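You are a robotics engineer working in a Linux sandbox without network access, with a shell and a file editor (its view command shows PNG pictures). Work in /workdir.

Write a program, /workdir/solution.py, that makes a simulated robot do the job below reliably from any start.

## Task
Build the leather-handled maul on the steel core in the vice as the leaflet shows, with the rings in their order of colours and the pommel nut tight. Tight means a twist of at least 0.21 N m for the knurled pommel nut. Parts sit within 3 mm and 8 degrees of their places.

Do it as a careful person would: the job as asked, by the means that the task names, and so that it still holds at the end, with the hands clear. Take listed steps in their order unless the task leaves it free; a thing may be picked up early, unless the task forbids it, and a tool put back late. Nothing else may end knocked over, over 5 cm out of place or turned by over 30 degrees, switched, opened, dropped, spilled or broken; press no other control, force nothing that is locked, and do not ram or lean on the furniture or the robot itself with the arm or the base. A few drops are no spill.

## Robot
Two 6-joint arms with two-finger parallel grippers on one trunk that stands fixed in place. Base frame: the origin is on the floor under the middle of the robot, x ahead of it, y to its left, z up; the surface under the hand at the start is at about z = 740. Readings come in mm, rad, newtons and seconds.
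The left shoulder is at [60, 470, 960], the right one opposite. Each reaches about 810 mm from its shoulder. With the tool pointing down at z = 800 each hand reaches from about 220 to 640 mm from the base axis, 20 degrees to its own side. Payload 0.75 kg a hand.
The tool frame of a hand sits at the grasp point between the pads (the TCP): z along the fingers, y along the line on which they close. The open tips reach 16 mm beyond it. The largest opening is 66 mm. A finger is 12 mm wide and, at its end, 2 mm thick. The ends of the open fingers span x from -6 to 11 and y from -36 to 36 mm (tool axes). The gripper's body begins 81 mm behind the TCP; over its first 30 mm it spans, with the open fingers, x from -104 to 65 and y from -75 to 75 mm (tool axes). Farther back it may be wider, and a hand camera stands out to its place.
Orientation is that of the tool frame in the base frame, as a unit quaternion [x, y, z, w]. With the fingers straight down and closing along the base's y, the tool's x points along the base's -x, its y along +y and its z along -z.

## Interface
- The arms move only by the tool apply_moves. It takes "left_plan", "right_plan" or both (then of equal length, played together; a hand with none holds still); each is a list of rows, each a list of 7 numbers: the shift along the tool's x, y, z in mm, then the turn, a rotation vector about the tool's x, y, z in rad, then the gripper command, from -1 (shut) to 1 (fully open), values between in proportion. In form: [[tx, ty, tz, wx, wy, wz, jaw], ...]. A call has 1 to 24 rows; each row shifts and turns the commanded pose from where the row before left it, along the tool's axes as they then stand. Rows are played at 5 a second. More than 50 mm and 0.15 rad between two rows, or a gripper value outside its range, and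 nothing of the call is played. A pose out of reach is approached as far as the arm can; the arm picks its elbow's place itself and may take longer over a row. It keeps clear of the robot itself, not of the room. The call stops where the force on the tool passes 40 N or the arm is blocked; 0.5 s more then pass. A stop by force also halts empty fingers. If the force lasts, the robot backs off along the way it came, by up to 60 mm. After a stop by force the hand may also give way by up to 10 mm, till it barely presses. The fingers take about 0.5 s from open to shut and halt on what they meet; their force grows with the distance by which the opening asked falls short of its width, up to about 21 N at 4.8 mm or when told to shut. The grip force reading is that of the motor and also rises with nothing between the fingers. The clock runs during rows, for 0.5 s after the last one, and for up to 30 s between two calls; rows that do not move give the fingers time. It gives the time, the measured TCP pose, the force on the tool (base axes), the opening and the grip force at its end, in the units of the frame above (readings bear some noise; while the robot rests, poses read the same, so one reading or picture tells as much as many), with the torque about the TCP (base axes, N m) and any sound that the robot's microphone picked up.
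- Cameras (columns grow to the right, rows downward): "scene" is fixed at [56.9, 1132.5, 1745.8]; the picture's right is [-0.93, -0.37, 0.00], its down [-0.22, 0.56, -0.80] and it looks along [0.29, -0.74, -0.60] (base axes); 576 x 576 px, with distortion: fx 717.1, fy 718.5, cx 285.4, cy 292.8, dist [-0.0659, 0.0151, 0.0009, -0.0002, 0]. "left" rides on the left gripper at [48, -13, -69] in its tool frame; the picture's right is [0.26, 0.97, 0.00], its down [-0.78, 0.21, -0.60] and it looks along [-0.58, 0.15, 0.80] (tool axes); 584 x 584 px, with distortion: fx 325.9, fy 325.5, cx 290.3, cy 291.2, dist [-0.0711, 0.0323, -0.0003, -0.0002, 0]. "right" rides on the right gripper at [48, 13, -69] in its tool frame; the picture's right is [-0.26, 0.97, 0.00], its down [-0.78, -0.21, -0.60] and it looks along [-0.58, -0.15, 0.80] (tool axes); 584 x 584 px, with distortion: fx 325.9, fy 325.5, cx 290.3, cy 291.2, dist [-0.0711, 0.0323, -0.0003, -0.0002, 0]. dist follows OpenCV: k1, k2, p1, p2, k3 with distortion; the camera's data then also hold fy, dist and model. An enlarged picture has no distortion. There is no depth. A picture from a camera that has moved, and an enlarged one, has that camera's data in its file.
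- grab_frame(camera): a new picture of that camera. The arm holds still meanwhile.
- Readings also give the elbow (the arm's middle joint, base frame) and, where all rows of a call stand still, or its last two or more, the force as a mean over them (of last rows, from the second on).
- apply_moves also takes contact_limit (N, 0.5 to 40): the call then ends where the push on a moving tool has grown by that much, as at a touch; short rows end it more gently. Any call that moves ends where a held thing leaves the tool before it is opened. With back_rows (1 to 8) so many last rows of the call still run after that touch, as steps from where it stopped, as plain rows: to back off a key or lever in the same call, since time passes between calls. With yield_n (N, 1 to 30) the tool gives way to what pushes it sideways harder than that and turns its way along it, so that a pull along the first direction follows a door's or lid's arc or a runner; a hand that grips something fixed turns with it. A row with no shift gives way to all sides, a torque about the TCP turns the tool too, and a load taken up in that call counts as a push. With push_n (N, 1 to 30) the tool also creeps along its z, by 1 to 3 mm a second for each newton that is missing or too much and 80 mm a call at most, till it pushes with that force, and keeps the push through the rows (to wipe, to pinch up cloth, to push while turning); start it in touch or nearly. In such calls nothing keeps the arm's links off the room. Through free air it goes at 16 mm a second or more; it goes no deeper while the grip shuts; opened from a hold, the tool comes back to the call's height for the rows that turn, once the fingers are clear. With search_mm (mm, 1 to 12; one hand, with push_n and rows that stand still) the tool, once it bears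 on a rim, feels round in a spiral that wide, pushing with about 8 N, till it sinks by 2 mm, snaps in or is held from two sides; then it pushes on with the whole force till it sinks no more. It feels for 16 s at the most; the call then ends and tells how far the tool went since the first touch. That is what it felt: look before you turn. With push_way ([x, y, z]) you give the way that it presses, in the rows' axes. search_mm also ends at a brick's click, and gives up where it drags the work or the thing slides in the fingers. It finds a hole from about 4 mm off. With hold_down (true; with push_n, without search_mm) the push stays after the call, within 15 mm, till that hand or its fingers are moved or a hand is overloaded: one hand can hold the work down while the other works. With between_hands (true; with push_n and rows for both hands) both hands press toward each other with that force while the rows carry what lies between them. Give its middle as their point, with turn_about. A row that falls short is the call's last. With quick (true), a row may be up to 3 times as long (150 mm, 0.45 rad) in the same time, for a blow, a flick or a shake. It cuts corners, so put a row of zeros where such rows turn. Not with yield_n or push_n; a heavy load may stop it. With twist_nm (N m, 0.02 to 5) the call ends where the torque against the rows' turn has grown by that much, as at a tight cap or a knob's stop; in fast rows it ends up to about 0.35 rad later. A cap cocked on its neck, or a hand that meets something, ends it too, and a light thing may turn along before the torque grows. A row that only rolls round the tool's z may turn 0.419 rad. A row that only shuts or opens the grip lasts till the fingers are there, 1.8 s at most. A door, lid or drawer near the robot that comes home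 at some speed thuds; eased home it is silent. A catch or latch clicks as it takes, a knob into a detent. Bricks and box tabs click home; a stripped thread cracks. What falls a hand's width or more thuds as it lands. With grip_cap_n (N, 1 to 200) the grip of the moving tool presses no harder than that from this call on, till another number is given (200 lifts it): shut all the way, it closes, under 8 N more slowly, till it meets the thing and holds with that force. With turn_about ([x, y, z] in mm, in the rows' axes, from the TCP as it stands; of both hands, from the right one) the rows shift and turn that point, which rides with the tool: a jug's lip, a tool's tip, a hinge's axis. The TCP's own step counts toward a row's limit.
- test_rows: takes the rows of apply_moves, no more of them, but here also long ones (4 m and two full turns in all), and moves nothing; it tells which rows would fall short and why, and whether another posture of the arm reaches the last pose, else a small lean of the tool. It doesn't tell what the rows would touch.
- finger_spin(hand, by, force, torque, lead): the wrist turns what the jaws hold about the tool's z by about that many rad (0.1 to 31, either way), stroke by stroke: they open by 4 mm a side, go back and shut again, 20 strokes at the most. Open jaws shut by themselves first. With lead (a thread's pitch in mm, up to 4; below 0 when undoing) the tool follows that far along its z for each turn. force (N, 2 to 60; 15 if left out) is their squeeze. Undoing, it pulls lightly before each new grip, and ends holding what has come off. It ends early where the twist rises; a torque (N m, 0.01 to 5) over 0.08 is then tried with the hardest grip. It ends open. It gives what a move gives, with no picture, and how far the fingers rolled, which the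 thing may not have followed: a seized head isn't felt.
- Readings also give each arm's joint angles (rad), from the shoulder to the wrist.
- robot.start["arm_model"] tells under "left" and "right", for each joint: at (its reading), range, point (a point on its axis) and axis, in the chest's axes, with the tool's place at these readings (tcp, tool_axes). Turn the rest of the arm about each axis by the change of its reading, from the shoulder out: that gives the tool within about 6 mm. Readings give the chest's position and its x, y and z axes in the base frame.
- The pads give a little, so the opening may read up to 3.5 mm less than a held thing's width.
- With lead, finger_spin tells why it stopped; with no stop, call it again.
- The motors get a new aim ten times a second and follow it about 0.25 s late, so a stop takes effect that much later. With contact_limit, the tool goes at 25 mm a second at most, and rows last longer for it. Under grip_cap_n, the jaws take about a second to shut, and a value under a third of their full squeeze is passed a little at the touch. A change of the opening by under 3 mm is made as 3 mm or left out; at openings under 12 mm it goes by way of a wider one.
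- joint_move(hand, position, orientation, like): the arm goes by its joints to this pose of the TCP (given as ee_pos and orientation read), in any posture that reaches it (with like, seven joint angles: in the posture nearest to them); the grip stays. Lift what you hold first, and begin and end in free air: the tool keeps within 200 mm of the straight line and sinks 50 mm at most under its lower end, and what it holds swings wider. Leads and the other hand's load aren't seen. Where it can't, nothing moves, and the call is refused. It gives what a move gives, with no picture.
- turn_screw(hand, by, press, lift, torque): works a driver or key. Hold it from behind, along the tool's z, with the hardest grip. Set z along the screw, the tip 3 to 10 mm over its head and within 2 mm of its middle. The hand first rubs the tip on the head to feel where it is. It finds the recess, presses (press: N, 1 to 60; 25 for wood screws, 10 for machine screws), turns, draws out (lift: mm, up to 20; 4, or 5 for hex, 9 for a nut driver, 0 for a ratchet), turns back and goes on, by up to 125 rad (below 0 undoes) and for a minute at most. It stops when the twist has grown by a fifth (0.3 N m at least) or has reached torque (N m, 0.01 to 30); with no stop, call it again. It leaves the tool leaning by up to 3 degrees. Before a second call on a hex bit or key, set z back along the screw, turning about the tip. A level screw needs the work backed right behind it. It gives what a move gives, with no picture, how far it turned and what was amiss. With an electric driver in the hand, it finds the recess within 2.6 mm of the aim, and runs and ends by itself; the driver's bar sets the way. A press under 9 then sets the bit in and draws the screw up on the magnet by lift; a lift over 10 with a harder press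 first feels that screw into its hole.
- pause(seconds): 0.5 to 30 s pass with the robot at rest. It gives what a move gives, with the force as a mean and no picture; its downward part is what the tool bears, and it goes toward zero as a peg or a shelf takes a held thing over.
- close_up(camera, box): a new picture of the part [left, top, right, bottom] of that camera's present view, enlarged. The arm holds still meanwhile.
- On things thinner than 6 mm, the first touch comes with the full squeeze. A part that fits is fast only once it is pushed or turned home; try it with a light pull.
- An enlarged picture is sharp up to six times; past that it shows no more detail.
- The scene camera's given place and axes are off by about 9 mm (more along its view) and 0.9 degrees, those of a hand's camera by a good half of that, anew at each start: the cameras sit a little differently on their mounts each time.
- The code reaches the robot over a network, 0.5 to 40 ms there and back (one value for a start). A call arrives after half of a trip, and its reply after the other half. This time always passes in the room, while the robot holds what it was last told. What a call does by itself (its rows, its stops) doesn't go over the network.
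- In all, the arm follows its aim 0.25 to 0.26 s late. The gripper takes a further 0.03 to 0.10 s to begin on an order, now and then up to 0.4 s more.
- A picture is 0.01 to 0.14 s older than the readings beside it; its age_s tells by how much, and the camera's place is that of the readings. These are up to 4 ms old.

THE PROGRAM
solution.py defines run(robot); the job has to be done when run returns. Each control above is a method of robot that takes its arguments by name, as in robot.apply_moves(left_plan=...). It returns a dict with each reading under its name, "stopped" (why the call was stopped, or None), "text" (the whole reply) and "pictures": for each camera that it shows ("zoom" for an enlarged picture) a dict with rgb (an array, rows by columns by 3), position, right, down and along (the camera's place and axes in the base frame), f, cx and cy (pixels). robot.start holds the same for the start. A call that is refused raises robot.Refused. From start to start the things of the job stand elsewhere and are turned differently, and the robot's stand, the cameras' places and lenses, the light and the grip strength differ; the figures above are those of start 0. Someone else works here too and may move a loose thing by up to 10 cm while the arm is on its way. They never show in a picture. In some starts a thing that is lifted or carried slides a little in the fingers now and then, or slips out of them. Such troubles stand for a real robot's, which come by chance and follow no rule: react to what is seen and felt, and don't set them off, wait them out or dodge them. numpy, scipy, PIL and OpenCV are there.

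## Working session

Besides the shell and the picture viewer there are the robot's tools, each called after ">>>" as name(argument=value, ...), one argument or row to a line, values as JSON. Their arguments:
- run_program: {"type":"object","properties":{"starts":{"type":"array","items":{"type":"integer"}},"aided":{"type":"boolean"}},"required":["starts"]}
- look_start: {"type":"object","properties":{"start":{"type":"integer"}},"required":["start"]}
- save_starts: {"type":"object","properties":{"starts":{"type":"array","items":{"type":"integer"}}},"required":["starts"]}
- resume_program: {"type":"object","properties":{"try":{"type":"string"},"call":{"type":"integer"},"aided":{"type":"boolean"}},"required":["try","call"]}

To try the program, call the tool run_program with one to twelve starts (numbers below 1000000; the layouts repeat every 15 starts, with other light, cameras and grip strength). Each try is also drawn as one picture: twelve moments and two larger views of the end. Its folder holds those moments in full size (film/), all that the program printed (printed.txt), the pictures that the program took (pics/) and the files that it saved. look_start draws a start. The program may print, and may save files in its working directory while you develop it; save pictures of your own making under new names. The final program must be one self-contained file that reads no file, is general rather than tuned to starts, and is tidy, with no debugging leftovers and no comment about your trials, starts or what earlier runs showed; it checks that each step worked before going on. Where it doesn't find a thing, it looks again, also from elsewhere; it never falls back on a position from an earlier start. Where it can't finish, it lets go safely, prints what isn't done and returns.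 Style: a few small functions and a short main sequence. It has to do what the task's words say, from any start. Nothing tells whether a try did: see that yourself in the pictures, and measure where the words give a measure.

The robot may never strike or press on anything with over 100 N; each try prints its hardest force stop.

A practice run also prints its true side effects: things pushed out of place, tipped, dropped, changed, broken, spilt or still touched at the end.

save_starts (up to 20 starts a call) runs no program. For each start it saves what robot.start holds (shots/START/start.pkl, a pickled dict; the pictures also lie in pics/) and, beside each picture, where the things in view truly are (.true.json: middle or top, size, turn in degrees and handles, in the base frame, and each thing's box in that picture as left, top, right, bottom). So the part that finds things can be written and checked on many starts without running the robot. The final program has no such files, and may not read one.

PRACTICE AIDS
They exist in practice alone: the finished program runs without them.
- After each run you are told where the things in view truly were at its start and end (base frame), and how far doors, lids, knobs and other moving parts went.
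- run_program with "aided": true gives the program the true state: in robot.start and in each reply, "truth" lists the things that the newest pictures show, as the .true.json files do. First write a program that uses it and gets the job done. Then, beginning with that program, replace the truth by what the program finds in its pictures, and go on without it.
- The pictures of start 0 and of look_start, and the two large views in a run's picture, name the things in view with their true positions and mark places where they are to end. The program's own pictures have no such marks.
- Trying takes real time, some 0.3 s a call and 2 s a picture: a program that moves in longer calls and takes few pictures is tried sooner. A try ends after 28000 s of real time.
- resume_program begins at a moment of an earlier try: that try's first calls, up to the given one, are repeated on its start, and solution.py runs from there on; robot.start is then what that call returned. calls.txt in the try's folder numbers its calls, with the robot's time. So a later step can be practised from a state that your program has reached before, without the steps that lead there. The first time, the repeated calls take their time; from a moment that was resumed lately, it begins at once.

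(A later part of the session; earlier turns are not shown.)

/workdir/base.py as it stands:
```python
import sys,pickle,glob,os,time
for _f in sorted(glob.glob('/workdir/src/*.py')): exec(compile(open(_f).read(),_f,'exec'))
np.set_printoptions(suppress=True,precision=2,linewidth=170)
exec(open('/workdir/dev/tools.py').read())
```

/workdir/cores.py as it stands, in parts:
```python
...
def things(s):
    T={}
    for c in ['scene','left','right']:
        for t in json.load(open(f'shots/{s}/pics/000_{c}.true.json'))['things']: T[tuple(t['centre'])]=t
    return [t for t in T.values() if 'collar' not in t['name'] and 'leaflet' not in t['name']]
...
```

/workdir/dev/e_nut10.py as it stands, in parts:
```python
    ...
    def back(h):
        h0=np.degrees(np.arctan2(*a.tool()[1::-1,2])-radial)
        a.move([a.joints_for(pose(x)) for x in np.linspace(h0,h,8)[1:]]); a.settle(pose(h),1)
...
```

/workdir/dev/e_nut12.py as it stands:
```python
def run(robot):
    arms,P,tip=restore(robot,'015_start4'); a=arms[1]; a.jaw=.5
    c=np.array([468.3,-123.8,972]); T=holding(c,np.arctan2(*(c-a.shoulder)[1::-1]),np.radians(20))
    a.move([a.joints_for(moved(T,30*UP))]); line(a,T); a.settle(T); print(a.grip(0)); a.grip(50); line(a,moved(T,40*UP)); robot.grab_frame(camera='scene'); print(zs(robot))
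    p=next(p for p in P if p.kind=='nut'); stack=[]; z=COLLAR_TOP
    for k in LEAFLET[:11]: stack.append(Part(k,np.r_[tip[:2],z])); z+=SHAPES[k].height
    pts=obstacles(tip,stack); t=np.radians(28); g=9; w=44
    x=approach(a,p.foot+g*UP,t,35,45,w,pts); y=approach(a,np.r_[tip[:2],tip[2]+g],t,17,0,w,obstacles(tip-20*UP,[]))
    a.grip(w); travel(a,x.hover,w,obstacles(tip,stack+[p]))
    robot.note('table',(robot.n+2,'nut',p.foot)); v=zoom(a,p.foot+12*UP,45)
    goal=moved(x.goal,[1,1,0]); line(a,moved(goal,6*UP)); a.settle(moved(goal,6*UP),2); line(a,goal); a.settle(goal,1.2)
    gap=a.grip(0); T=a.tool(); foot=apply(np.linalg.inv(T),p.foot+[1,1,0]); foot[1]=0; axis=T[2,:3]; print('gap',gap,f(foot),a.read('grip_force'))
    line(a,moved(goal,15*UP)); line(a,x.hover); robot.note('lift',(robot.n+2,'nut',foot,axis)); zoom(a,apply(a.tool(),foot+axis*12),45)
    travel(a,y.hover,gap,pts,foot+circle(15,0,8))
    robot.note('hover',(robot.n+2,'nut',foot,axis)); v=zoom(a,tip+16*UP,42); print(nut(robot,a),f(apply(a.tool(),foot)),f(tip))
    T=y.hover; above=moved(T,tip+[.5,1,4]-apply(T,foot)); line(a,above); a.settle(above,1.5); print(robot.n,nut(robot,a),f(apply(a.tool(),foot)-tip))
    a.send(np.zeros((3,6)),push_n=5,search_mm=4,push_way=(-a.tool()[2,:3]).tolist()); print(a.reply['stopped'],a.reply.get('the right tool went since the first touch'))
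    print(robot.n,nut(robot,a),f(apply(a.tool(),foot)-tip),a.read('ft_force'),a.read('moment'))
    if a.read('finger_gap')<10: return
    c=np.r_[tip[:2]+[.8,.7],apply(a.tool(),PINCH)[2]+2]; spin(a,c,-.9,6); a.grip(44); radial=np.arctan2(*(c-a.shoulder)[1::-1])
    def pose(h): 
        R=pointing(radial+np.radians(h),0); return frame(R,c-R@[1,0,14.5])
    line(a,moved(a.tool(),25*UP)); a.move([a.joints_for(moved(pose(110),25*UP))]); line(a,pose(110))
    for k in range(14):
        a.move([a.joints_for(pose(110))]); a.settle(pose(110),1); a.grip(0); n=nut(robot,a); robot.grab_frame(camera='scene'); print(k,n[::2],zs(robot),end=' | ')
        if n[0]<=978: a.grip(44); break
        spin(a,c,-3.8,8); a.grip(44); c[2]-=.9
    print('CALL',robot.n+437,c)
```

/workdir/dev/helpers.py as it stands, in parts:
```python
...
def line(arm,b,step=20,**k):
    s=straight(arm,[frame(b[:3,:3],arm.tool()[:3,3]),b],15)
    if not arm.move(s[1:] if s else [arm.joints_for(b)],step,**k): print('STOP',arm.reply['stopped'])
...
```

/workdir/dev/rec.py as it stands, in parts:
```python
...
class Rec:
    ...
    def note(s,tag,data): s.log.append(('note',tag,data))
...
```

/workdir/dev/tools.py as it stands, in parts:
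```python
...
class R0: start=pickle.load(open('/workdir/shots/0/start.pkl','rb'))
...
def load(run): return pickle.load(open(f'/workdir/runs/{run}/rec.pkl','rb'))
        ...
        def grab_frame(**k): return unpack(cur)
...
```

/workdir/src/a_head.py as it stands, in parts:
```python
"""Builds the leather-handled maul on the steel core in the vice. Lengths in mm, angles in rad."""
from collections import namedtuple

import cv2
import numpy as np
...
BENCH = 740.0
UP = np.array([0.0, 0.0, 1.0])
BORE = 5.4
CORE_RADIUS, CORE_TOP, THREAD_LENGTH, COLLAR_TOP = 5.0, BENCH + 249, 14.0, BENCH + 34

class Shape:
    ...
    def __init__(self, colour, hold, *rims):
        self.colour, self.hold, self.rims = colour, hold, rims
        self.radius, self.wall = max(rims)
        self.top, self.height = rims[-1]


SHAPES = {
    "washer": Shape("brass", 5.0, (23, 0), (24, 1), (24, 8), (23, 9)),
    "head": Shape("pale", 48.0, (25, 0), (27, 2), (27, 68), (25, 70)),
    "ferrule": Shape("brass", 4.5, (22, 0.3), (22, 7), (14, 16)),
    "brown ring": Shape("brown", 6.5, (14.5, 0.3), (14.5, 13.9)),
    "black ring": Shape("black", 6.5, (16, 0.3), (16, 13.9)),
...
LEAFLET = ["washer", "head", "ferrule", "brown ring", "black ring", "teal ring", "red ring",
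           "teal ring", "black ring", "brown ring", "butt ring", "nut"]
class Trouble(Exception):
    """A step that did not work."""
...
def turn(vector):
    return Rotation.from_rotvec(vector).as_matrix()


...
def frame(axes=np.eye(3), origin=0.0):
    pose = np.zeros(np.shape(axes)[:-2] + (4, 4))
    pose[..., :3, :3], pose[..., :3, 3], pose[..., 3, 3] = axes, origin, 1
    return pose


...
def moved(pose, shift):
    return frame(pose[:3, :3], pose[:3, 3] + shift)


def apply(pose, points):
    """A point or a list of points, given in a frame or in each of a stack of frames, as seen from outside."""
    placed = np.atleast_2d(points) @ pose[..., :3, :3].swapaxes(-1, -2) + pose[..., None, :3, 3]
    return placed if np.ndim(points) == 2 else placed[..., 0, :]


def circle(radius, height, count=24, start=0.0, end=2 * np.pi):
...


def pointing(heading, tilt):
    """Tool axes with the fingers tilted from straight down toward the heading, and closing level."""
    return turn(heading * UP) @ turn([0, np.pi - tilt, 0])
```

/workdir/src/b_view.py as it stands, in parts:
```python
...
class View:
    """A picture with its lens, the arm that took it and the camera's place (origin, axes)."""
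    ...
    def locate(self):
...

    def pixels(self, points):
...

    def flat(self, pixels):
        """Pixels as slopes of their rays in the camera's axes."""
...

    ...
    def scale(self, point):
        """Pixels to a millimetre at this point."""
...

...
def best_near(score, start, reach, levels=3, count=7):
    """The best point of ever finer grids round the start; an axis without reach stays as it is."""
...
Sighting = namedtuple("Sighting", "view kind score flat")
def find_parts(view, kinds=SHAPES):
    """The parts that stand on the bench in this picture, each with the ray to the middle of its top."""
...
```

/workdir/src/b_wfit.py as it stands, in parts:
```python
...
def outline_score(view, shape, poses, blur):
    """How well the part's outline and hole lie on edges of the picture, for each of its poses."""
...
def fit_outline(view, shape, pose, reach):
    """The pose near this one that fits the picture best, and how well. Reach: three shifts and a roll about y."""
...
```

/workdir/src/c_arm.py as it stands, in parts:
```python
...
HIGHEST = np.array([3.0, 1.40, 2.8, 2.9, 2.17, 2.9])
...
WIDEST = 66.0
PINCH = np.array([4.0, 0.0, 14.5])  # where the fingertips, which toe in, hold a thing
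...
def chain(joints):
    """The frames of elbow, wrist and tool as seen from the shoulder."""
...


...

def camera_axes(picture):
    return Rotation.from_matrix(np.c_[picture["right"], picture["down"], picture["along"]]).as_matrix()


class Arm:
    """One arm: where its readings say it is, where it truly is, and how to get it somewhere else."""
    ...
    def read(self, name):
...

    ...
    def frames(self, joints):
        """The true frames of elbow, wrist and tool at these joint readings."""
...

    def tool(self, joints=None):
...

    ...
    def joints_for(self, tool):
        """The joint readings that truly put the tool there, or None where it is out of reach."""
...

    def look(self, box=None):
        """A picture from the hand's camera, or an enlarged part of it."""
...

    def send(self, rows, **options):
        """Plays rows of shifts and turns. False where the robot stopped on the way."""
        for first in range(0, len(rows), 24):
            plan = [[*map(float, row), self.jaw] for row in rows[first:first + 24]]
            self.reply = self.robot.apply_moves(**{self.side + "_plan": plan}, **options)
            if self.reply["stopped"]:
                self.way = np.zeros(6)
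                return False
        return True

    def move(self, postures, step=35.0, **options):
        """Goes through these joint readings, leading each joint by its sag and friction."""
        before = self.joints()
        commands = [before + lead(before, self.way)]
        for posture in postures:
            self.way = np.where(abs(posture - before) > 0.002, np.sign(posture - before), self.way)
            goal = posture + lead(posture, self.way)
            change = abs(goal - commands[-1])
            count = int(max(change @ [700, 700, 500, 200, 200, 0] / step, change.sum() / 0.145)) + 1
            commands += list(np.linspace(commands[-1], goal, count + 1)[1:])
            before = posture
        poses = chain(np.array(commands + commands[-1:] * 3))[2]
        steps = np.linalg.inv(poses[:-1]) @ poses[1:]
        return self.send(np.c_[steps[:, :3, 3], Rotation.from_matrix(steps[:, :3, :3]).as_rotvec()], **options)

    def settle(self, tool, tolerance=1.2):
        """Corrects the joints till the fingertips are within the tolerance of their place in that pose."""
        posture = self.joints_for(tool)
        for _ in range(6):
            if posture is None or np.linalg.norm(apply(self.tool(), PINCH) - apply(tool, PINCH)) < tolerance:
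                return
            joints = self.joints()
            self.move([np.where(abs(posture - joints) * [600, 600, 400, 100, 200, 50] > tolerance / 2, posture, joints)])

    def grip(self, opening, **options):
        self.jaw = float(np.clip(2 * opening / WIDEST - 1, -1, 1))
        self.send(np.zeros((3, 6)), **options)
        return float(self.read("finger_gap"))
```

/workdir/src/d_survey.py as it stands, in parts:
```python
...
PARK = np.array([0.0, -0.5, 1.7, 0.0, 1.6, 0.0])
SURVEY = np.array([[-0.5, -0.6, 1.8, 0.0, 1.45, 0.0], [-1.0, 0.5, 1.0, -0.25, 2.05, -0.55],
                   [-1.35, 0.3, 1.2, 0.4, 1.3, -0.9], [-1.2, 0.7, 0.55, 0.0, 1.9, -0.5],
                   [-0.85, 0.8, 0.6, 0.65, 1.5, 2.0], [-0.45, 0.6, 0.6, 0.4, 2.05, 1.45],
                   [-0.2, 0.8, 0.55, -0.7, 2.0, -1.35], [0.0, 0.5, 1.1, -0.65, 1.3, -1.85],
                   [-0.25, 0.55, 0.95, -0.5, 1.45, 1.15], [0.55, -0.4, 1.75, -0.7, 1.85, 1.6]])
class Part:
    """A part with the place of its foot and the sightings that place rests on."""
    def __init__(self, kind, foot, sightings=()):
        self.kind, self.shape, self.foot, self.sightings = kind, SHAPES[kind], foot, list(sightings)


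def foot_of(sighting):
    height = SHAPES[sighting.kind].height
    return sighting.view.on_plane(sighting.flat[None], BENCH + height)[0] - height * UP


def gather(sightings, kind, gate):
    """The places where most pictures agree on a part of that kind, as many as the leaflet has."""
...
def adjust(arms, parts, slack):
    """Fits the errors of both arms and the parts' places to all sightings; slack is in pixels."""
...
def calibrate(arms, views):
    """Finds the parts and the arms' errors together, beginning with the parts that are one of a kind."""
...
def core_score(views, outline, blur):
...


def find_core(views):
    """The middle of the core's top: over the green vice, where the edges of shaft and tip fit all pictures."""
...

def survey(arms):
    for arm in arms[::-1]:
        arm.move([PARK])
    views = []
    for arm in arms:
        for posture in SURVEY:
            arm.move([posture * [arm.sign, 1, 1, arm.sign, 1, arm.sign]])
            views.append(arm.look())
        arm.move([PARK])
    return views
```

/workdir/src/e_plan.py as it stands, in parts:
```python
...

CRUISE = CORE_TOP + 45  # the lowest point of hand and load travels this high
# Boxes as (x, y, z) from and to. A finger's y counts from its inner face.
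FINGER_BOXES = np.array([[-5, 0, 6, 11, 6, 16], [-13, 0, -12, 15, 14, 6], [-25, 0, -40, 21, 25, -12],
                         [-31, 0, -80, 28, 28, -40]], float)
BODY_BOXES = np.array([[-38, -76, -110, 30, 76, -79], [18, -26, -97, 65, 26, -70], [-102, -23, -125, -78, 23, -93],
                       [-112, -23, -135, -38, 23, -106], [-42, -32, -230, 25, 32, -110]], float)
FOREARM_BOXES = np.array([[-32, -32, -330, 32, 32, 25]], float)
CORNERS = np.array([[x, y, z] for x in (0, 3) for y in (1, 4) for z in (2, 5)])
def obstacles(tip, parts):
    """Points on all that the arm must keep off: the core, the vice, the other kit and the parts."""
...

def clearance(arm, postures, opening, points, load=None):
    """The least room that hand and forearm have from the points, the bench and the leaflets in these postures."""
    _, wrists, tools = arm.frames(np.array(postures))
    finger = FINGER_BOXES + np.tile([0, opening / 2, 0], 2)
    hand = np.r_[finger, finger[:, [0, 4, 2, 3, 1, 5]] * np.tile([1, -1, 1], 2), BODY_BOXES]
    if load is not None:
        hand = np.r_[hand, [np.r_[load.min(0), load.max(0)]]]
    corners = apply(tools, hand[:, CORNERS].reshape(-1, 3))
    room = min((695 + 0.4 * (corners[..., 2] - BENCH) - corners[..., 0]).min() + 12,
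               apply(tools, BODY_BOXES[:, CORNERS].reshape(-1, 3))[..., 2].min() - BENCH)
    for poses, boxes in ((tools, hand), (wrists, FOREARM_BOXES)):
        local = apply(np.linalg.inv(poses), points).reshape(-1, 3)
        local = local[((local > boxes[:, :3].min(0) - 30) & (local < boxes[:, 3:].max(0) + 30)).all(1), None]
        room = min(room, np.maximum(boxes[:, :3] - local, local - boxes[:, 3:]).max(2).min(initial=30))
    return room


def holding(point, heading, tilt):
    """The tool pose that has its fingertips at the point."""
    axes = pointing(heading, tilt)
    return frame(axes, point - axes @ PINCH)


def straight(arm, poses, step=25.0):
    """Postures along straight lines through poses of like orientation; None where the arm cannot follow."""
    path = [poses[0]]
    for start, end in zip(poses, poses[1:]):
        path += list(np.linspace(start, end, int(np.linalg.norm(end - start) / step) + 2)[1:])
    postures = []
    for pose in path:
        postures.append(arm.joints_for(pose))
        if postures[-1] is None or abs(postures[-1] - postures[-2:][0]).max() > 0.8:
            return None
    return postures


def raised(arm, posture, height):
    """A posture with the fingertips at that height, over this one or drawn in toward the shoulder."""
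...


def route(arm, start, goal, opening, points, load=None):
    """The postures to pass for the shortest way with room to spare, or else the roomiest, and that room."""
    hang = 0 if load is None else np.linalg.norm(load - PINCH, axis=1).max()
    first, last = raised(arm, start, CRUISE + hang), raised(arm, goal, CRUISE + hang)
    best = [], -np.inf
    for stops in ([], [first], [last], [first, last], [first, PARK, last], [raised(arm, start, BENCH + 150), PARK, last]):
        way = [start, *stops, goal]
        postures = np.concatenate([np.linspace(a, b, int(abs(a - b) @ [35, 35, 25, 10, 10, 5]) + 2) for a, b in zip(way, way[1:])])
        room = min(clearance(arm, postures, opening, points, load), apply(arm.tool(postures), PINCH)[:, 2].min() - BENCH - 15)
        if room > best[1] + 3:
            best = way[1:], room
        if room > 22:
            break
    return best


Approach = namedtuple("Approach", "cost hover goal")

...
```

```bash
cd /workdir && python - <<'EOF'
s=open('/workdir/src/c_arm.py').read()
s=s.replace('''def camera_axes(picture):''','''def rows_through(postures):
    """The shifts and turns that take the tool from each posture to the next."""
    poses = chain(np.array(postures))[2]
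    steps = np.linalg.inv(poses[:-1]) @ poses[1:]
    return np.c_[steps[:, :3, 3], Rotation.from_matrix(steps[:, :3, :3]).as_rotvec()]


def camera_axes(picture):''')
a=s.index('            change = abs(goal - commands[-1])'); b=s.index('    def settle')
s=s[:a]+'''            shift, angle = 8 * np.linalg.norm(rows_through(np.linspace(commands[-1], goal, 9)).reshape(8, 2, 3), axis=2).max(0)
            count = int(max(shift / step, angle / 0.125, abs(goal - commands[-1]).max() / 0.18)) + 1
            commands += list(np.linspace(commands[-1], goal, count + 1)[1:])
            before = posture
        return self.send(rows_through(commands + commands[-1:] * 3), **options)

    def glide(self, tool, step=20.0):
        """Goes to that pose along a straight line."""
        postures = straight(self, [frame(tool[:3, :3], self.tool()[:3, 3]), tool], 15)
        if postures is None:
            raise Trouble(f"the {self.side} hand cannot reach there")
        return self.move(postures[1:], step)

'''+s[b:]
s=s.replace('''    def send(self''','''    def close_look(self, point, radius):
        """An enlarged picture of all within that distance of the point."""
        whole = View(self.robot.start["pictures"][self.side], self, self.joints())
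        half = min(radius * whole.scale(point), len(whole.rgb) / 2)
        middle = np.clip(whole.pixels(point), half, len(whole.rgb) - half)
        return self.look(np.r_[middle - half, middle + half])

    def send(self''')
open('/workdir/src/c_arm.py','w').write(s)

s=open('/workdir/src/e_plan.py').read()
a=s.index('def clearance'); b=s.index('def straight')
s=s[:a]+'''def clearance(arm, postures, opening, points, load=None):
    """The least room that hand, forearm and load have from the points, the bench, the leaflets and the robot's stand."""
    _, wrists, tools = arm.frames(np.array(postures))
    finger = FINGER_BOXES + np.tile([0, opening / 2, 0], 2)
    hand = np.r_[finger, finger[:, [0, 4, 2, 3, 1, 5]] * np.tile([1, -1, 1], 2), BODY_BOXES]
    solids = [(tools, hand), (wrists, FOREARM_BOXES)]
    if load is not None:
        radius, height = load.shape.radius, load.shape.height
        solids.append((tools @ load.grasp, np.array([[-radius, -radius, 0, radius, radius, height]])))
    room = apply(tools, BODY_BOXES[:, CORNERS].reshape(-1, 3))[..., 2].min() - BENCH
    for poses, boxes in solids:
        x, _, z = apply(poses, boxes[:, CORNERS].reshape(-1, 3)).T
        room = min(room, (LEAFLET_FRONT + 0.4 * (z - BENCH) - x).min(), np.maximum(x - STAND_FRONT, z - STAND_TOP).min())
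        local = apply(np.linalg.inv(poses), points).reshape(-1, 3)
        local = local[((local > boxes[:, :3].min(0) - 30) & (local < boxes[:, 3:].max(0) + 30)).all(1), None]
        room = min(room, np.maximum(boxes[:, :3] - local, local - boxes[:, 3:]).max(2).min(initial=30))
    return room


def grasp_at(height, tilt):
    """The frame of an upright part as seen from the tool, with the fingertips at that height on it."""
    axes = turn([0, np.pi - tilt, 0])
    return np.linalg.inv(frame(axes, height * UP - axes @ PINCH))


def holding(foot, heading, grasp):
    """The tool pose in which a part held that way is upright on that foot."""
    return frame(turn(heading * UP), foot) @ np.linalg.inv(grasp)


def bearing(arm, point):
    return np.arctan2(*(point - arm.shoulder)[1::-1])


'''+s[b:]
s=s.replace("hang = 0 if load is None else np.linalg.norm(load - PINCH, axis=1).max()","hang = 0 if load is None else load.shape.hold + load.shape.radius / 2")
s=s.replace("CRUISE = CORE_TOP + 45  # the lowest point of hand and load travels this high\n","CRUISE = CORE_TOP + 45  # the lowest point of hand and load travels this high\nLEAFLET_FRONT, STAND_FRONT, STAND_TOP = 707.0, 190.0, BENCH + 92\n")
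a=s.index('Approach = namedtuple')
s=s[:a]+'''Approach = namedtuple("Approach", "cost heading hover")


def approach(arm, foot, grasp, lift, back, opening, points):
    """The best heading for holding a part on that foot, coming from a place so much higher and farther back."""
    best = None
    for offset in np.radians(sorted(range(-120, 121, 12), key=abs)):
        if best is not None and best.cost < abs(offset):
            break
        goal = holding(foot, bearing(arm, foot) + offset, grasp)
        hover = moved(goal, lift * UP - back * goal[:3, 2])
        postures = straight(arm, [goal, hover])
        if postures is None:
            continue
        upward = np.linspace(postures[-1], raised(arm, postures[-1], CRUISE), 10)
        room = min(clearance(arm, postures, opening, points), clearance(arm, upward, opening, points))
        strain = np.maximum(0, np.r_[0.5 - np.min(postures, 0)[4], np.max(postures, 0)[1] - 1.3, 0.5 - np.min(postures, 0)[2]])
        cost = abs(offset) + max(0, 12 - room) ** 2 / 15 + 5 * strain.sum()
        if room > 1 and (best is None or cost < best.cost):
            best = Approach(cost, bearing(arm, foot) + offset, hover)
    return best


def sweep(arm, foot, grasp):
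    """The first and last heading of the widest clockwise stroke round that foot that the arm can make with ease."""
    def easy(heading):
        joints = arm.joints_for(holding(foot, heading, grasp))
        return joints is not None and joints[2] > 0.45 and 0.45 < joints[4] < HIGHEST[4] - 0.1

    ends = []
    for way in (1, -1):
        headings = bearing(arm, foot) + way * np.radians(np.arange(0, 56, 5))
        ends.append(headings[max(0, np.argmin([easy(heading) for heading in headings] + [False]) - 1)])
    return ends
'''
open('/workdir/src/e_plan.py','w').write(s)
s=open('/workdir/src/a_head.py').read()
s=s[:s.index('def pointing')]
s=s.replace("        self.top, self.height = rims[-1]\n","        self.top, self.height = rims[-1]\n        self.opening = min(2 * self.radius + 12, 66)\n")
open('/workdir/src/a_head.py','w').write(s)
EOF
cat tplan.py | head -30
```

```text
from base import *
C=pickle.load(open('cores.pkl','rb')); A=[Arm(R0,s) for s in('left','right')]
G={'washer':5.5,'head':52,'ferrule':5,'butt ring':5.5,'nut':9}
for s in range(15):
    t0=time.time(); tip=np.array([465,C[s][1]+8,989.]); P=[Part(kind(t),np.r_[t['centre'][:2],BENCH]) for t in things(s)]; stack=[]; z=COLLAR_TOP; out=[]
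    for k in LEAFLET[:-1]:
        p=next(p for p in P if p.kind==k); P.remove(p); pts=obstacles(tip,P+stack); g=G.get(k,7.5); w=min(66,2*p.shape.radius+12); best=None; pick=False
        for a in A:
            for t in(20,30,40,46,50):
                x=approach(a,p.foot+g*UP,np.radians(t),30,45,w,pts)
                if not x: continue
                pick=True
                y=approach(a,np.r_[tip[:2],z+g],np.radians(t),tip[2]+20-z,0,w,obstacles(tip,P))
                if y and(best is None or x.cost+y.cost<best[0]): best=(x.cost+y.cost,a.side[0],t)
        out.append('%.1f%s%d'%best if best else 'relay' if pick else 'NONE'); stack.append(Part(k,np.r_[tip[:2],z])); z+=p.shape.height
    print(s,*out,'%.0fs'%(time.time()-t0))
```

```bash
cd /workdir && python - <<'EOF'
s=open('/workdir/src/c_arm.py').read()
s=s.replace('''    def grip(self, opening, **options):
        self.jaw = float(np.clip(2 * opening / WIDEST - 1, -1, 1))
        self.send(np.zeros((3, 6)), **options)
        return float(self.read("finger_gap"))
''','''    def feel_down(self, width):
        """Presses gently straight down and feels round in a spiral that wide, till the load sinks no more."""
        self.send(np.zeros((3, 6)), push_n=5, search_mm=width, push_way=(-self.tool()[2, :3]).tolist())

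    def twist(self, point, angle, **options):
        """Turns the tool clockwise about the upright through the point, sinking as the thread does."""
        tool = moved(self.tool(), -point)
        postures = [self.joints_for(frame(turn(-share * UP), point - share * PITCH / (2 * np.pi) * UP) @ tool)
                    for share in np.linspace(0, angle, int(angle / 0.11) + 2)[1:]]
        return self.move(list(takewhile(lambda posture: posture is not None, postures)), **options)

    def grip(self, opening):
        self.jaw = float(np.clip(2 * opening / WIDEST - 1, -1, 1))
        self.send(np.zeros((3, 6)))

    def holds(self, shape):
        return self.jaw == -1 and -4.5 < self.read("finger_gap") - 2 * shape.radius < 2

    def heading(self):
        """Where the fingers point, as seen from above."""
        return np.arctan2(-self.tool()[0, 1], self.tool()[1, 1])
''')
open('/workdir/src/c_arm.py','w').write(s)
s=open('/workdir/src/a_head.py').read()
s=s.replace("from collections import namedtuple\n","from collections import namedtuple\nfrom itertools import takewhile\n")
s=s.replace("BORE = 5.4\n","BORE, PITCH = 5.4, 1.5\n")
open('/workdir/src/a_head.py','w').write(s)
s=open('/workdir/src/d_survey.py').read()
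s=s.replace('''self.sightings = kind, SHAPES[kind], foot, list(sightings)
''','''self.sightings = kind, SHAPES[kind], foot, list(sightings)
        self.arm = self.grasp = None

    def in_hand(self):
        """The frame of the part while it is held."""
        return self.arm.tool() @ self.grasp
''')
a=s.index('def survey(arms)')
s=s[:a]+'''def survey(arms, postures):
    views = []
    for arm in arms:
        for posture in postures:
            arm.move([posture * [arm.sign, 1, 1, arm.sign, 1, arm.sign]])
            views.append(arm.look())
        arm.move([PARK])
    return views


'''
open('/workdir/src/d_survey.py','w').write(s)
EOF
cat > src/f_job.py <<'EOF'


# ---------------------------------------------------------------- the job

TILTS = np.radians([20, 30, 40, 46, 50])
TURNING = grasp_at(11.5, np.radians(28))
TWIST = 0.26  # N m, with a margin over the 0.21 asked for
Plan = namedtuple("Plan", "cost arm grasp way")


def expect(condition, trouble):
    if not condition:
        raise Trouble(trouble)


class Job:
    """The parts that are loose, held and on the core, and the steps that take them from one to the other."""

    def __init__(self, robot):
        self.arms = [Arm(robot, side) for side in ("left", "right")]
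        self.loose, self.stack, self.marks, self.views, self.held, self.tip = [], [], [], [], None, None

    def seat(self):
        return np.r_[self.tip[:2], COLLAR_TOP + sum(part.shape.height for part in self.stack)]

    def points(self, without=None):
        return obstacles(self.tip, [part for part in self.loose + self.stack if part is not without])

    # ------------------------------------------------------------ looking

    def get_bearings(self):
        for arm in self.arms[::-1]:
            arm.move([PARK])
        self.views = survey(self.arms, SURVEY)
        self.marks = calibrate(self.arms, self.views)[0]
        self.loose, self.tip = list(self.marks), find_core(self.views)

    def look_around(self):
        """Finds all loose parts anew."""
        for arm in self.arms:
            self.park(arm)
        wanted = LEAFLET[len(self.stack):]
        sightings = [sighting for view in survey(self.arms, SURVEY[::2]) for sighting in find_parts(view)]
        self.loose = [part for kind in SHAPES for part in gather(sightings, kind, 8)[:wanted.count(kind)]
                      if len(part.sightings) > 1]
        self.marks += self.loose

    def sight(self, arm, part):
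        """Places the part on the bench from close by, and lets that refine the calibration."""
        shape = part.shape
        view = arm.close_look(part.foot + shape.height / 2 * UP, shape.radius + shape.height / 3 + 22)
        pose, score = fit_outline(view, shape, frame(origin=part.foot), [7, 7, 0, 0])
        beside = np.median(outline_score(view, shape, frame(np.tile(np.eye(3), (12, 1, 1)), pose[:3, 3] + circle(9, 0, 12)), 0.25))
        dev("sight", part.kind, pose[:2, 3] - part.foot[:2], score, beside)
        expect(score > 1.5 * beside, f"the {part.kind} is not where it was")
        if part.sightings and np.linalg.norm(pose[:3, 3] - part.foot) < 4:
            part.sightings.append(Sighting(view, "close", 1.0, view.flat(view.pixels(apply(pose, shape.height * UP)))[0]))
            adjust(self.arms, self.marks, 0.6)
            for seen in self.views + [view]:
                seen.locate()
            self.tip = best_near(core_score(self.views, tip_outline, 0.3), self.tip, [1.5, 1.5, 1.5], 3)[0]
            pose = fit_outline(view, shape, frame(origin=part.foot), [3, 3, 0, 0])[0]
        part.foot = pose[:3, 3]

    def check_grasp(self):
        """Sees how the held part sits in the fingers now. True where it has kept its place in them."""
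        part, shape = self.held, self.held.shape
        expect(part.arm.holds(shape), f"the {part.kind} has left the fingers")
        before = part.in_hand()
        view = part.arm.close_look(apply(before, shape.height / 2 * UP), np.hypot(shape.radius, shape.height / 2) + 20)
        pose, score = fit_outline(view, shape, before, [6, 1.5, 6, 6])
        change = np.linalg.inv(before) @ pose
        dev("grasp", change[:3, 3], np.degrees(change[0, 2]), score)
        part.grasp = part.grasp @ (change if abs(change[0, 2]) > 0.04 else frame(origin=change[:3, 3]))
        return np.linalg.norm(change[:3, 3]) < 4 and abs(change[0, 2]) < 0.07

    # ------------------------------------------------------------ planning

    def way_onto_core(self, arm, part, grasp):
        if part.kind != "nut":
            foot = self.seat() + 12 * UP
            return approach(arm, foot, grasp, self.tip[2] + 25 - foot[2], 0, part.shape.opening,
                            obstacles(self.tip, [other for other in self.loose if other is not part]))
        (first, last), stroke = sweep(arm, self.tip + 10 * UP, grasp), -np.diff(sweep(arm, self.tip, TURNING))[0]
        if min(first - last, stroke) < 1.0:
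            return None
        return Approach(5 * (4 - stroke - first + last) + abs(grasp[0, 2] - TURNING[0, 2]), first,
                        holding(self.tip + 25 * UP, first, grasp))

    def plans(self, part, foot, onward):
        """The ways to pick the part from that foot such that it can go onward, best first."""
        plans, points = [], self.points(part)
        for arm in self.arms:
            for grasp in (grasp_at(part.shape.hold, tilt) for tilt in TILTS):
                pick = approach(arm, foot, grasp, 35, 45, part.shape.opening, points)
                put = pick and onward(arm, part, grasp)
                if put:
                    plans.append(Plan(pick.cost + put.cost, arm, grasp, pick))
        return sorted(plans, key=lambda plan: plan.cost)

    def free_spots(self, part):
        """Clear places on the bench, those handiest for the core first."""
        spots = np.array([[x, y, BENCH] for x in range(330, 620, 20) for y in range(-330, 331, 20)], float)
        room = np.linalg.norm(spots[:, None, :2] - self.points(part)[:, :2], axis=2).min(1) - part.shape.radius
        handy = np.linalg.norm(spots[:, :2] - [400, self.tip[1] / 2], axis=1) - 4 * np.minimum(room, 70)
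        chosen = []
        for spot in spots[handy.argsort()][room[handy.argsort()] > 25]:
            if all(np.linalg.norm(spot - other) > 55 for other in chosen):
                chosen.append(spot)
        return chosen[:10]

    def way_onto_bench(self, arm, part, grasp, spot):
        return approach(arm, spot, grasp, 45, 0, part.shape.opening, self.points(part))

    # ------------------------------------------------------------ moving

    def travel(self, arm, posture):
        load = self.held if self.held and self.held.arm is arm else None
        way, room = route(arm, arm.joints(), posture, float(arm.read("finger_gap")), self.points(), load)
        if room < 8:
            dev("room", room, len(way))
        expect(arm.move(way), f"the {arm.side} hand stopped on its way ({arm.reply['stopped']})")

    def park(self, arm):
        if abs(arm.joints() - PARK).max() > 0.1:
            self.travel(arm, PARK)

    def pick(self, part, plan):
        arm = plan.arm
        self.park(self.arms[1 - self.arms.index(arm)])
        arm.grip(part.shape.opening)
        self.travel(arm, arm.joints_for(plan.way.hover))
        self.sight(arm, part)
        goal = holding(part.foot, plan.way.heading, plan.grasp)
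        for pose, tolerance in ((moved(goal, 6 * UP), 2.0), (goal, 1.2)):
            expect(arm.glide(pose), f"the hand met something on its way to the {part.kind}")
            arm.settle(pose, tolerance)
        arm.grip(0)
        self.loose.remove(part)
        self.held, part.arm = part, arm
        part.grasp = np.linalg.inv(arm.tool()) @ frame(turn(arm.heading() * UP), part.foot)
        part.grasp[1, 3] = 0
        dev("pick", arm.side[0], np.degrees(np.arcsin(plan.grasp[0, 2])), part.grasp[:3, 3] - plan.grasp[:3, 3], arm.read("finger_gap") - 2 * part.shape.radius)
        expect(arm.holds(part.shape), f"the fingers did not close on the {part.kind}")
        for pose in (moved(goal, 15 * UP), plan.way.hover):
            expect(arm.glide(pose) and arm.holds(part.shape), f"the {part.kind} did not come up")

    def let_go(self):
        """Opens the fingers and draws them back."""
        part, self.held = self.held, None
        part.arm.grip(part.shape.opening)
        tool = part.arm.tool()
        part.arm.glide(moved(tool, 10 * UP - 45 * tool[:3, 2]))

    def set_down(self, spot):
        part, arm = self.held, self.held.arm
        for _ in range(3):
            way = self.way_onto_bench(arm, part, part.grasp, spot)
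            expect(way, f"the {part.kind} cannot be set down as it is held")
            self.travel(arm, arm.joints_for(way.hover))
            if self.check_grasp():
                break
        goal = holding(spot, way.heading, part.grasp)
        arm.glide(moved(goal, 6 * UP))
        arm.settle(goal, 1.5)
        self.loose.append(Part(part.kind, np.r_[part.in_hand()[:2, 3], BENCH]))
        self.let_go()

    def relay(self, part):
        """Moves a part that no hand can take straight to the core to a place from where one can."""
        for spot in self.free_spots(part):
            if any(plan.cost < 4 for plan in self.plans(part, spot, self.way_onto_core)):
                for plan in self.plans(part, part.foot, lambda *hold: self.way_onto_bench(*hold, spot)):
                    self.pick(part, plan)
                    return self.set_down(spot)
        raise Trouble(f"no hand can get at the {part.kind}")

    def fetch(self, kind):
        for _ in range(3):
            parts = [part for part in self.loose if part.kind == kind]
            expect(parts, f"no {kind} is in sight")
            choices = [(plan, part) for part in parts for plan in self.plans(part, part.foot, self.way_onto_core)]
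            if choices:
                plan, part = min(choices, key=lambda choice: choice[0].cost)
                return self.pick(part, plan)
            self.relay(parts[0])
        raise Trouble(f"the {kind} cannot be brought to the core")

    # ------------------------------------------------------------ assembling

    def set_on_tip(self):
        """Brings the held part over the core and feels it onto the tip."""
        part, arm = self.held, self.held.arm
        for _ in range(3):
            way = self.way_onto_core(arm, part, part.grasp)
            expect(way, f"the {part.kind} cannot go on the core as it is held")
            self.travel(arm, arm.joints_for(way.hover))
            if self.check_grasp():
                break
        above = holding(self.tip + 4 * UP, way.heading, part.grasp)
        expect(arm.glide(above), f"the {part.kind} did not get to the tip")
        arm.settle(above, 1.5)
        dev("at", part.in_hand()[:3, 3] - self.tip)
        arm.feel_down(4)
        dev("in", part.in_hand()[:3, 3] - self.tip)

    def depth(self):
        return self.tip[2] - self.held.in_hand()[2, 3]

    def threaded(self):
        """Feels the held part on past the shoulder under the thread. True where it is seen to be on the core."""
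        for _ in range(4):
            if 2.5 < self.depth() < THREAD_LENGTH + 3 and self.held.arm.holds(self.held.shape):
                self.held.arm.feel_down(2.5)
                dev("more", self.depth())
        self.check_grasp()
        pose = self.held.in_hand()
        return self.depth() > THREAD_LENGTH + 2 and pose[2, 2] > 0.99 and np.linalg.norm(pose[:2, 3] - self.tip[:2]) < 6

    def lift_off(self):
        arm = self.held.arm
        arm.glide(moved(arm.tool(), (self.depth() + 15) * UP), 10)

    def slide_on(self):
        part, arm = self.held, self.held.arm
        for _ in range(4):
            self.set_on_tip()
            if self.threaded():
                break
            self.lift_off()
        else:
            raise Trouble(f"the {part.kind} does not go on the core")
        arm.glide(moved(arm.tool(), (self.seat()[2] + 1.5 - part.in_hand()[2, 3]) * UP), 12)
        dev("end", part.in_hand()[2, 3] - self.seat()[2], arm.reply["stopped"] or "")
        self.let_go()
        view = arm.close_look(self.seat() + part.shape.height / 2 * UP, part.shape.height / 2 + 35)
        pose, score = fit_outline(view, part.shape, frame(origin=self.seat()), [1.5, 1.5, 5, 0])
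        dev("seat", pose[:3, 3] - self.seat(), score)
        self.stack.append(Part(part.kind, self.seat()))

    def start_nut(self):
        """Sets the nut on the tip and turns it till a light pull no longer takes it off. Gives its foot."""
        part, arm = self.held, self.held.arm
        for _ in range(4):
            self.set_on_tip()
            first, last = sweep(arm, self.tip, part.grasp)
            foot = part.in_hand()[:3, 3]
            arm.twist(foot, first - last, twist_nm=TWIST)
            tool = arm.tool()
            arm.glide(moved(tool, 7 * UP))
            rise = arm.tool()[2, 3] - tool[2, 3]
            dev("pull", rise, arm.read("ft_force"))
            if rise < 3.5 and arm.holds(part.shape):
                arm.move([arm.joints_for(moved(arm.tool(), -7 * UP + rise * UP))])
                return foot
            self.lift_off()
        raise Trouble("the nut does not take the thread")

    def stroke(self, arm, foot, angle):
        """Grips the nut anew and turns it by that angle at most. Gives the turn made and whether the twist was reached."""
        first, last = sweep(arm, foot, TURNING)
        now = first - (first - arm.heading() + 1) % (2 * np.pi) + 1
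        shares = np.linspace(0, 1, 9)[1:]
        arm.move([arm.joints_for(holding(foot + 4 * np.sin(np.pi * share) * UP, now + share * (first - now), TURNING)) for share in shares])
        arm.settle(holding(foot, first, TURNING), 1.5)
        arm.grip(0)
        expect(arm.holds(SHAPES["nut"]), "the fingers did not close on the nut")
        before = arm.heading()
        stopped = not arm.twist(foot, min(angle, first - last), twist_nm=TWIST)
        turned, firm = (before - arm.heading() + 1) % (2 * np.pi) - 1, stopped and "torque" in arm.reply["stopped"]
        arm.grip(48)
        return turned, firm

    def screw_on(self):
        part, arm = self.held, self.held.arm
        foot = np.r_[self.start_nut()[:2], self.tip[2] - 3.5]
        arm.grip(48)
        firm_strokes = 0
        for _ in range(50):
            turned, firm = self.stroke(arm, foot, 0.6 if firm_strokes else 2.0)
            foot[2] = max(foot[2] - turned * PITCH / (2 * np.pi), self.seat()[2])
            firm_strokes = firm_strokes + 1 if firm else 0
            dev("turn", turned, firm, foot[2])
            if firm_strokes == 3:
                break
        self.let_go()
        view = arm.close_look(self.seat() + 10 * UP, 40)
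        pose, score = fit_outline(view, part.shape, frame(origin=self.seat()), [1.5, 1.5, 6, 0])
        dev("seat", pose[:3, 3] - self.seat(), score)
        expect(firm_strokes == 3, "the nut is not tight")
        self.stack.append(Part(part.kind, self.seat()))

    def recover(self):
        if self.held and self.held.arm.holds(self.held.shape) and self.depth() < 0:
            self.set_down(self.free_spots(self.held)[0])
        if self.held:
            self.let_go()
        self.look_around()

    def mount(self, kind):
        """Gets a part of that kind onto the core, looking round again after each trouble."""
        for tries_left in range(4, -1, -1):
            try:
                self.fetch(kind)
                return self.screw_on() if kind == "nut" else self.slide_on()
            except Trouble as trouble:
                print("Trouble:", trouble)
                dev("trouble")
                expect(tries_left, str(trouble))
                self.recover()


def run(robot):
    job = Job(robot)
    try:
        job.get_bearings()
        for kind in LEAFLET:
            job.mount(kind)
        print("The maul is built and its nut is tight.")
    except (Trouble, robot.Refused) as trouble:
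        print(f"Stopped: {trouble}. Not done: {', '.join(LEAFLET[len(job.stack):])}.")
    for arm in job.arms:
        job.park(arm)
EOF
cat >> dev/rec.py <<'EOF'
import sys
def dev(tag,*data):
    job=sys._getframe(1).f_locals.get('self')
    if 'REC' not in globals(): return
    REC.note(tag,(REC.n,)+data)
    if tag=='trouble':
        REC.pause(seconds=3); REC.grab_frame(camera='scene'); REC.note('truth',(REC.n,REC.truth))
    if isinstance(job,Job) and tag in('sight','trouble','seat'):
        st=([a.errors.copy() for a in job.arms],[(p.kind,p.foot) for p in job.loose],job.tip,[(p.kind,p.foot) for p in job.stack]); REC.note('state',(REC.n,st)); pickle.dump(st,open('cal.pkl','wb'))
EOF
cat > tplan.py <<'EOF'
from base import *
def dev(*a): pass
C=pickle.load(open('cores.pkl','rb'))
for s in range(15):
    t0=time.time(); J=Job(R0); J.tip=np.array([465,C[s][1]+8,989.]); J.loose=[Part(kind(t),np.r_[t['centre'][:2],BENCH]) for t in things(s)]; out=[]
    for k in LEAFLET:
        ch=[(pl,p) for p in J.loose if p.kind==k for pl in J.plans(p,p.foot,J.way_onto_core)]
        if ch: pl,p=min(ch,key=lambda c:c[0].cost); out.append('%.1f%s%d'%(pl.cost,pl.arm.side[0],round(np.degrees(np.arcsin(abs(pl.grasp[0,2]))))))
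        else:
            p=next(p for p in J.loose if p.kind==k); ok=None
            for spot in J.free_spots(p):
                if any(pl.cost<4 for pl in J.plans(p,spot,J.way_onto_core)) and J.plans(p,p.foot,lambda *h:J.way_onto_bench(*h,spot)): ok=spot; break
            out.append(('relay' if ok is not None else 'NONE')+str(p.foot[:2].astype(int)))
        J.loose.remove(p); J.stack.append(Part(k,J.seat()))
    print(s,*out,'%.0fs'%(time.time()-t0))
EOF
python tplan.py
```

```text
0 2.2l50 1.1l50 2.4l46 0.9l40 0.4l20 0.0l20 0.7l20 1.9l40 0.8l40 0.0l20 0.5l20 3.3l40 2s
1 3.0l50 1.1l50 1.3l40 1.0l40 0.6l20 0.9l30 1.0l30 2.0l20 0.3l20 1.0l40 1.3l40 relay[628 -45] 2s
2 2.5l50 1.4l50 1.0l50 0.8r40 0.0l30 0.9l30 0.6r40 1.3l50 1.3r46 0.8l30 0.6r40 1.4l30 2s
3 2.4l50 1.4l50 0.9r46 0.9r40 0.2l30 0.0r30 0.6r30 0.6l40 0.6r40 NONE[479  62] 0.6r46 8.9l46 5s
4 2.2r50 1.2r50 1.1r50 1.1r40 0.8r30 0.2r30 0.0r20 1.3r30 2.1l50 1.3r40 0.1r20 1.6r40 2s
5 2.5l50 1.3l50 1.0r40 0.5l40 0.5l40 0.6l40 0.9r40 0.6r40 0.6l40 0.6l40 0.5r20 2.7r40 2s
6 2.5l50 1.4l50 0.9r46 0.8r46 0.0r30 0.6l30 0.6r30 0.6l40 0.6l30 0.6l40 0.2r30 5.2r46 1s
7 relay[540 137] 1.1r50 1.3r40 1.1r40 0.6r20 0.0r30 0.1r20 1.6r46 0.8r40 0.8r40 1.0r40 1.3r30 2s
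8 2.3r50 1.2l50 3.6l40 0.6r40 0.6r40 0.3l20 0.6l20 0.4r40 0.9r40 0.6l20 0.4l40 1.9l40 1s
9 2.3l50 1.4l50 1.1l40 0.7r40 0.5l30 0.6l30 0.5r30 5.3r40 1.2r46 1.3l30 0.6l40 relay[ 504 -172] 2s
10 4.6r50 1.3r50 1.0r46 0.9r40 0.6r30 0.0r20 0.8r40 1.4l50 0.8r40 1.4l50 0.6r20 1.6r20 2s
11 2.4r50 1.2r50 1.9r46 1.1r46 0.8r30 0.9r30 1.3l50 2.2l50 1.2r40 0.0r20 0.2r20 1.4r20 2s
12 2.4l50 1.3l50 1.3l40 2.4l40 0.1l30 0.0l20 1.7l30 relay[631 -83] 0.8l20 relay[ 535 -110] 0.6l20 2.1l30 2s
13 2.6l50 1.2l50 3.8l40 0.9r40 0.4l30 0.6l30 0.6r30 0.6l40 1.0l40 0.5l46 1.0r46 5.0r50 2s
14 3.0l50 1.4r50 1.0r50 1.0r40 0.9r30 0.0r20 0.5l50 0.0r30 0.6l50 0.5r20 0.0r20 1.5r46 1s
```

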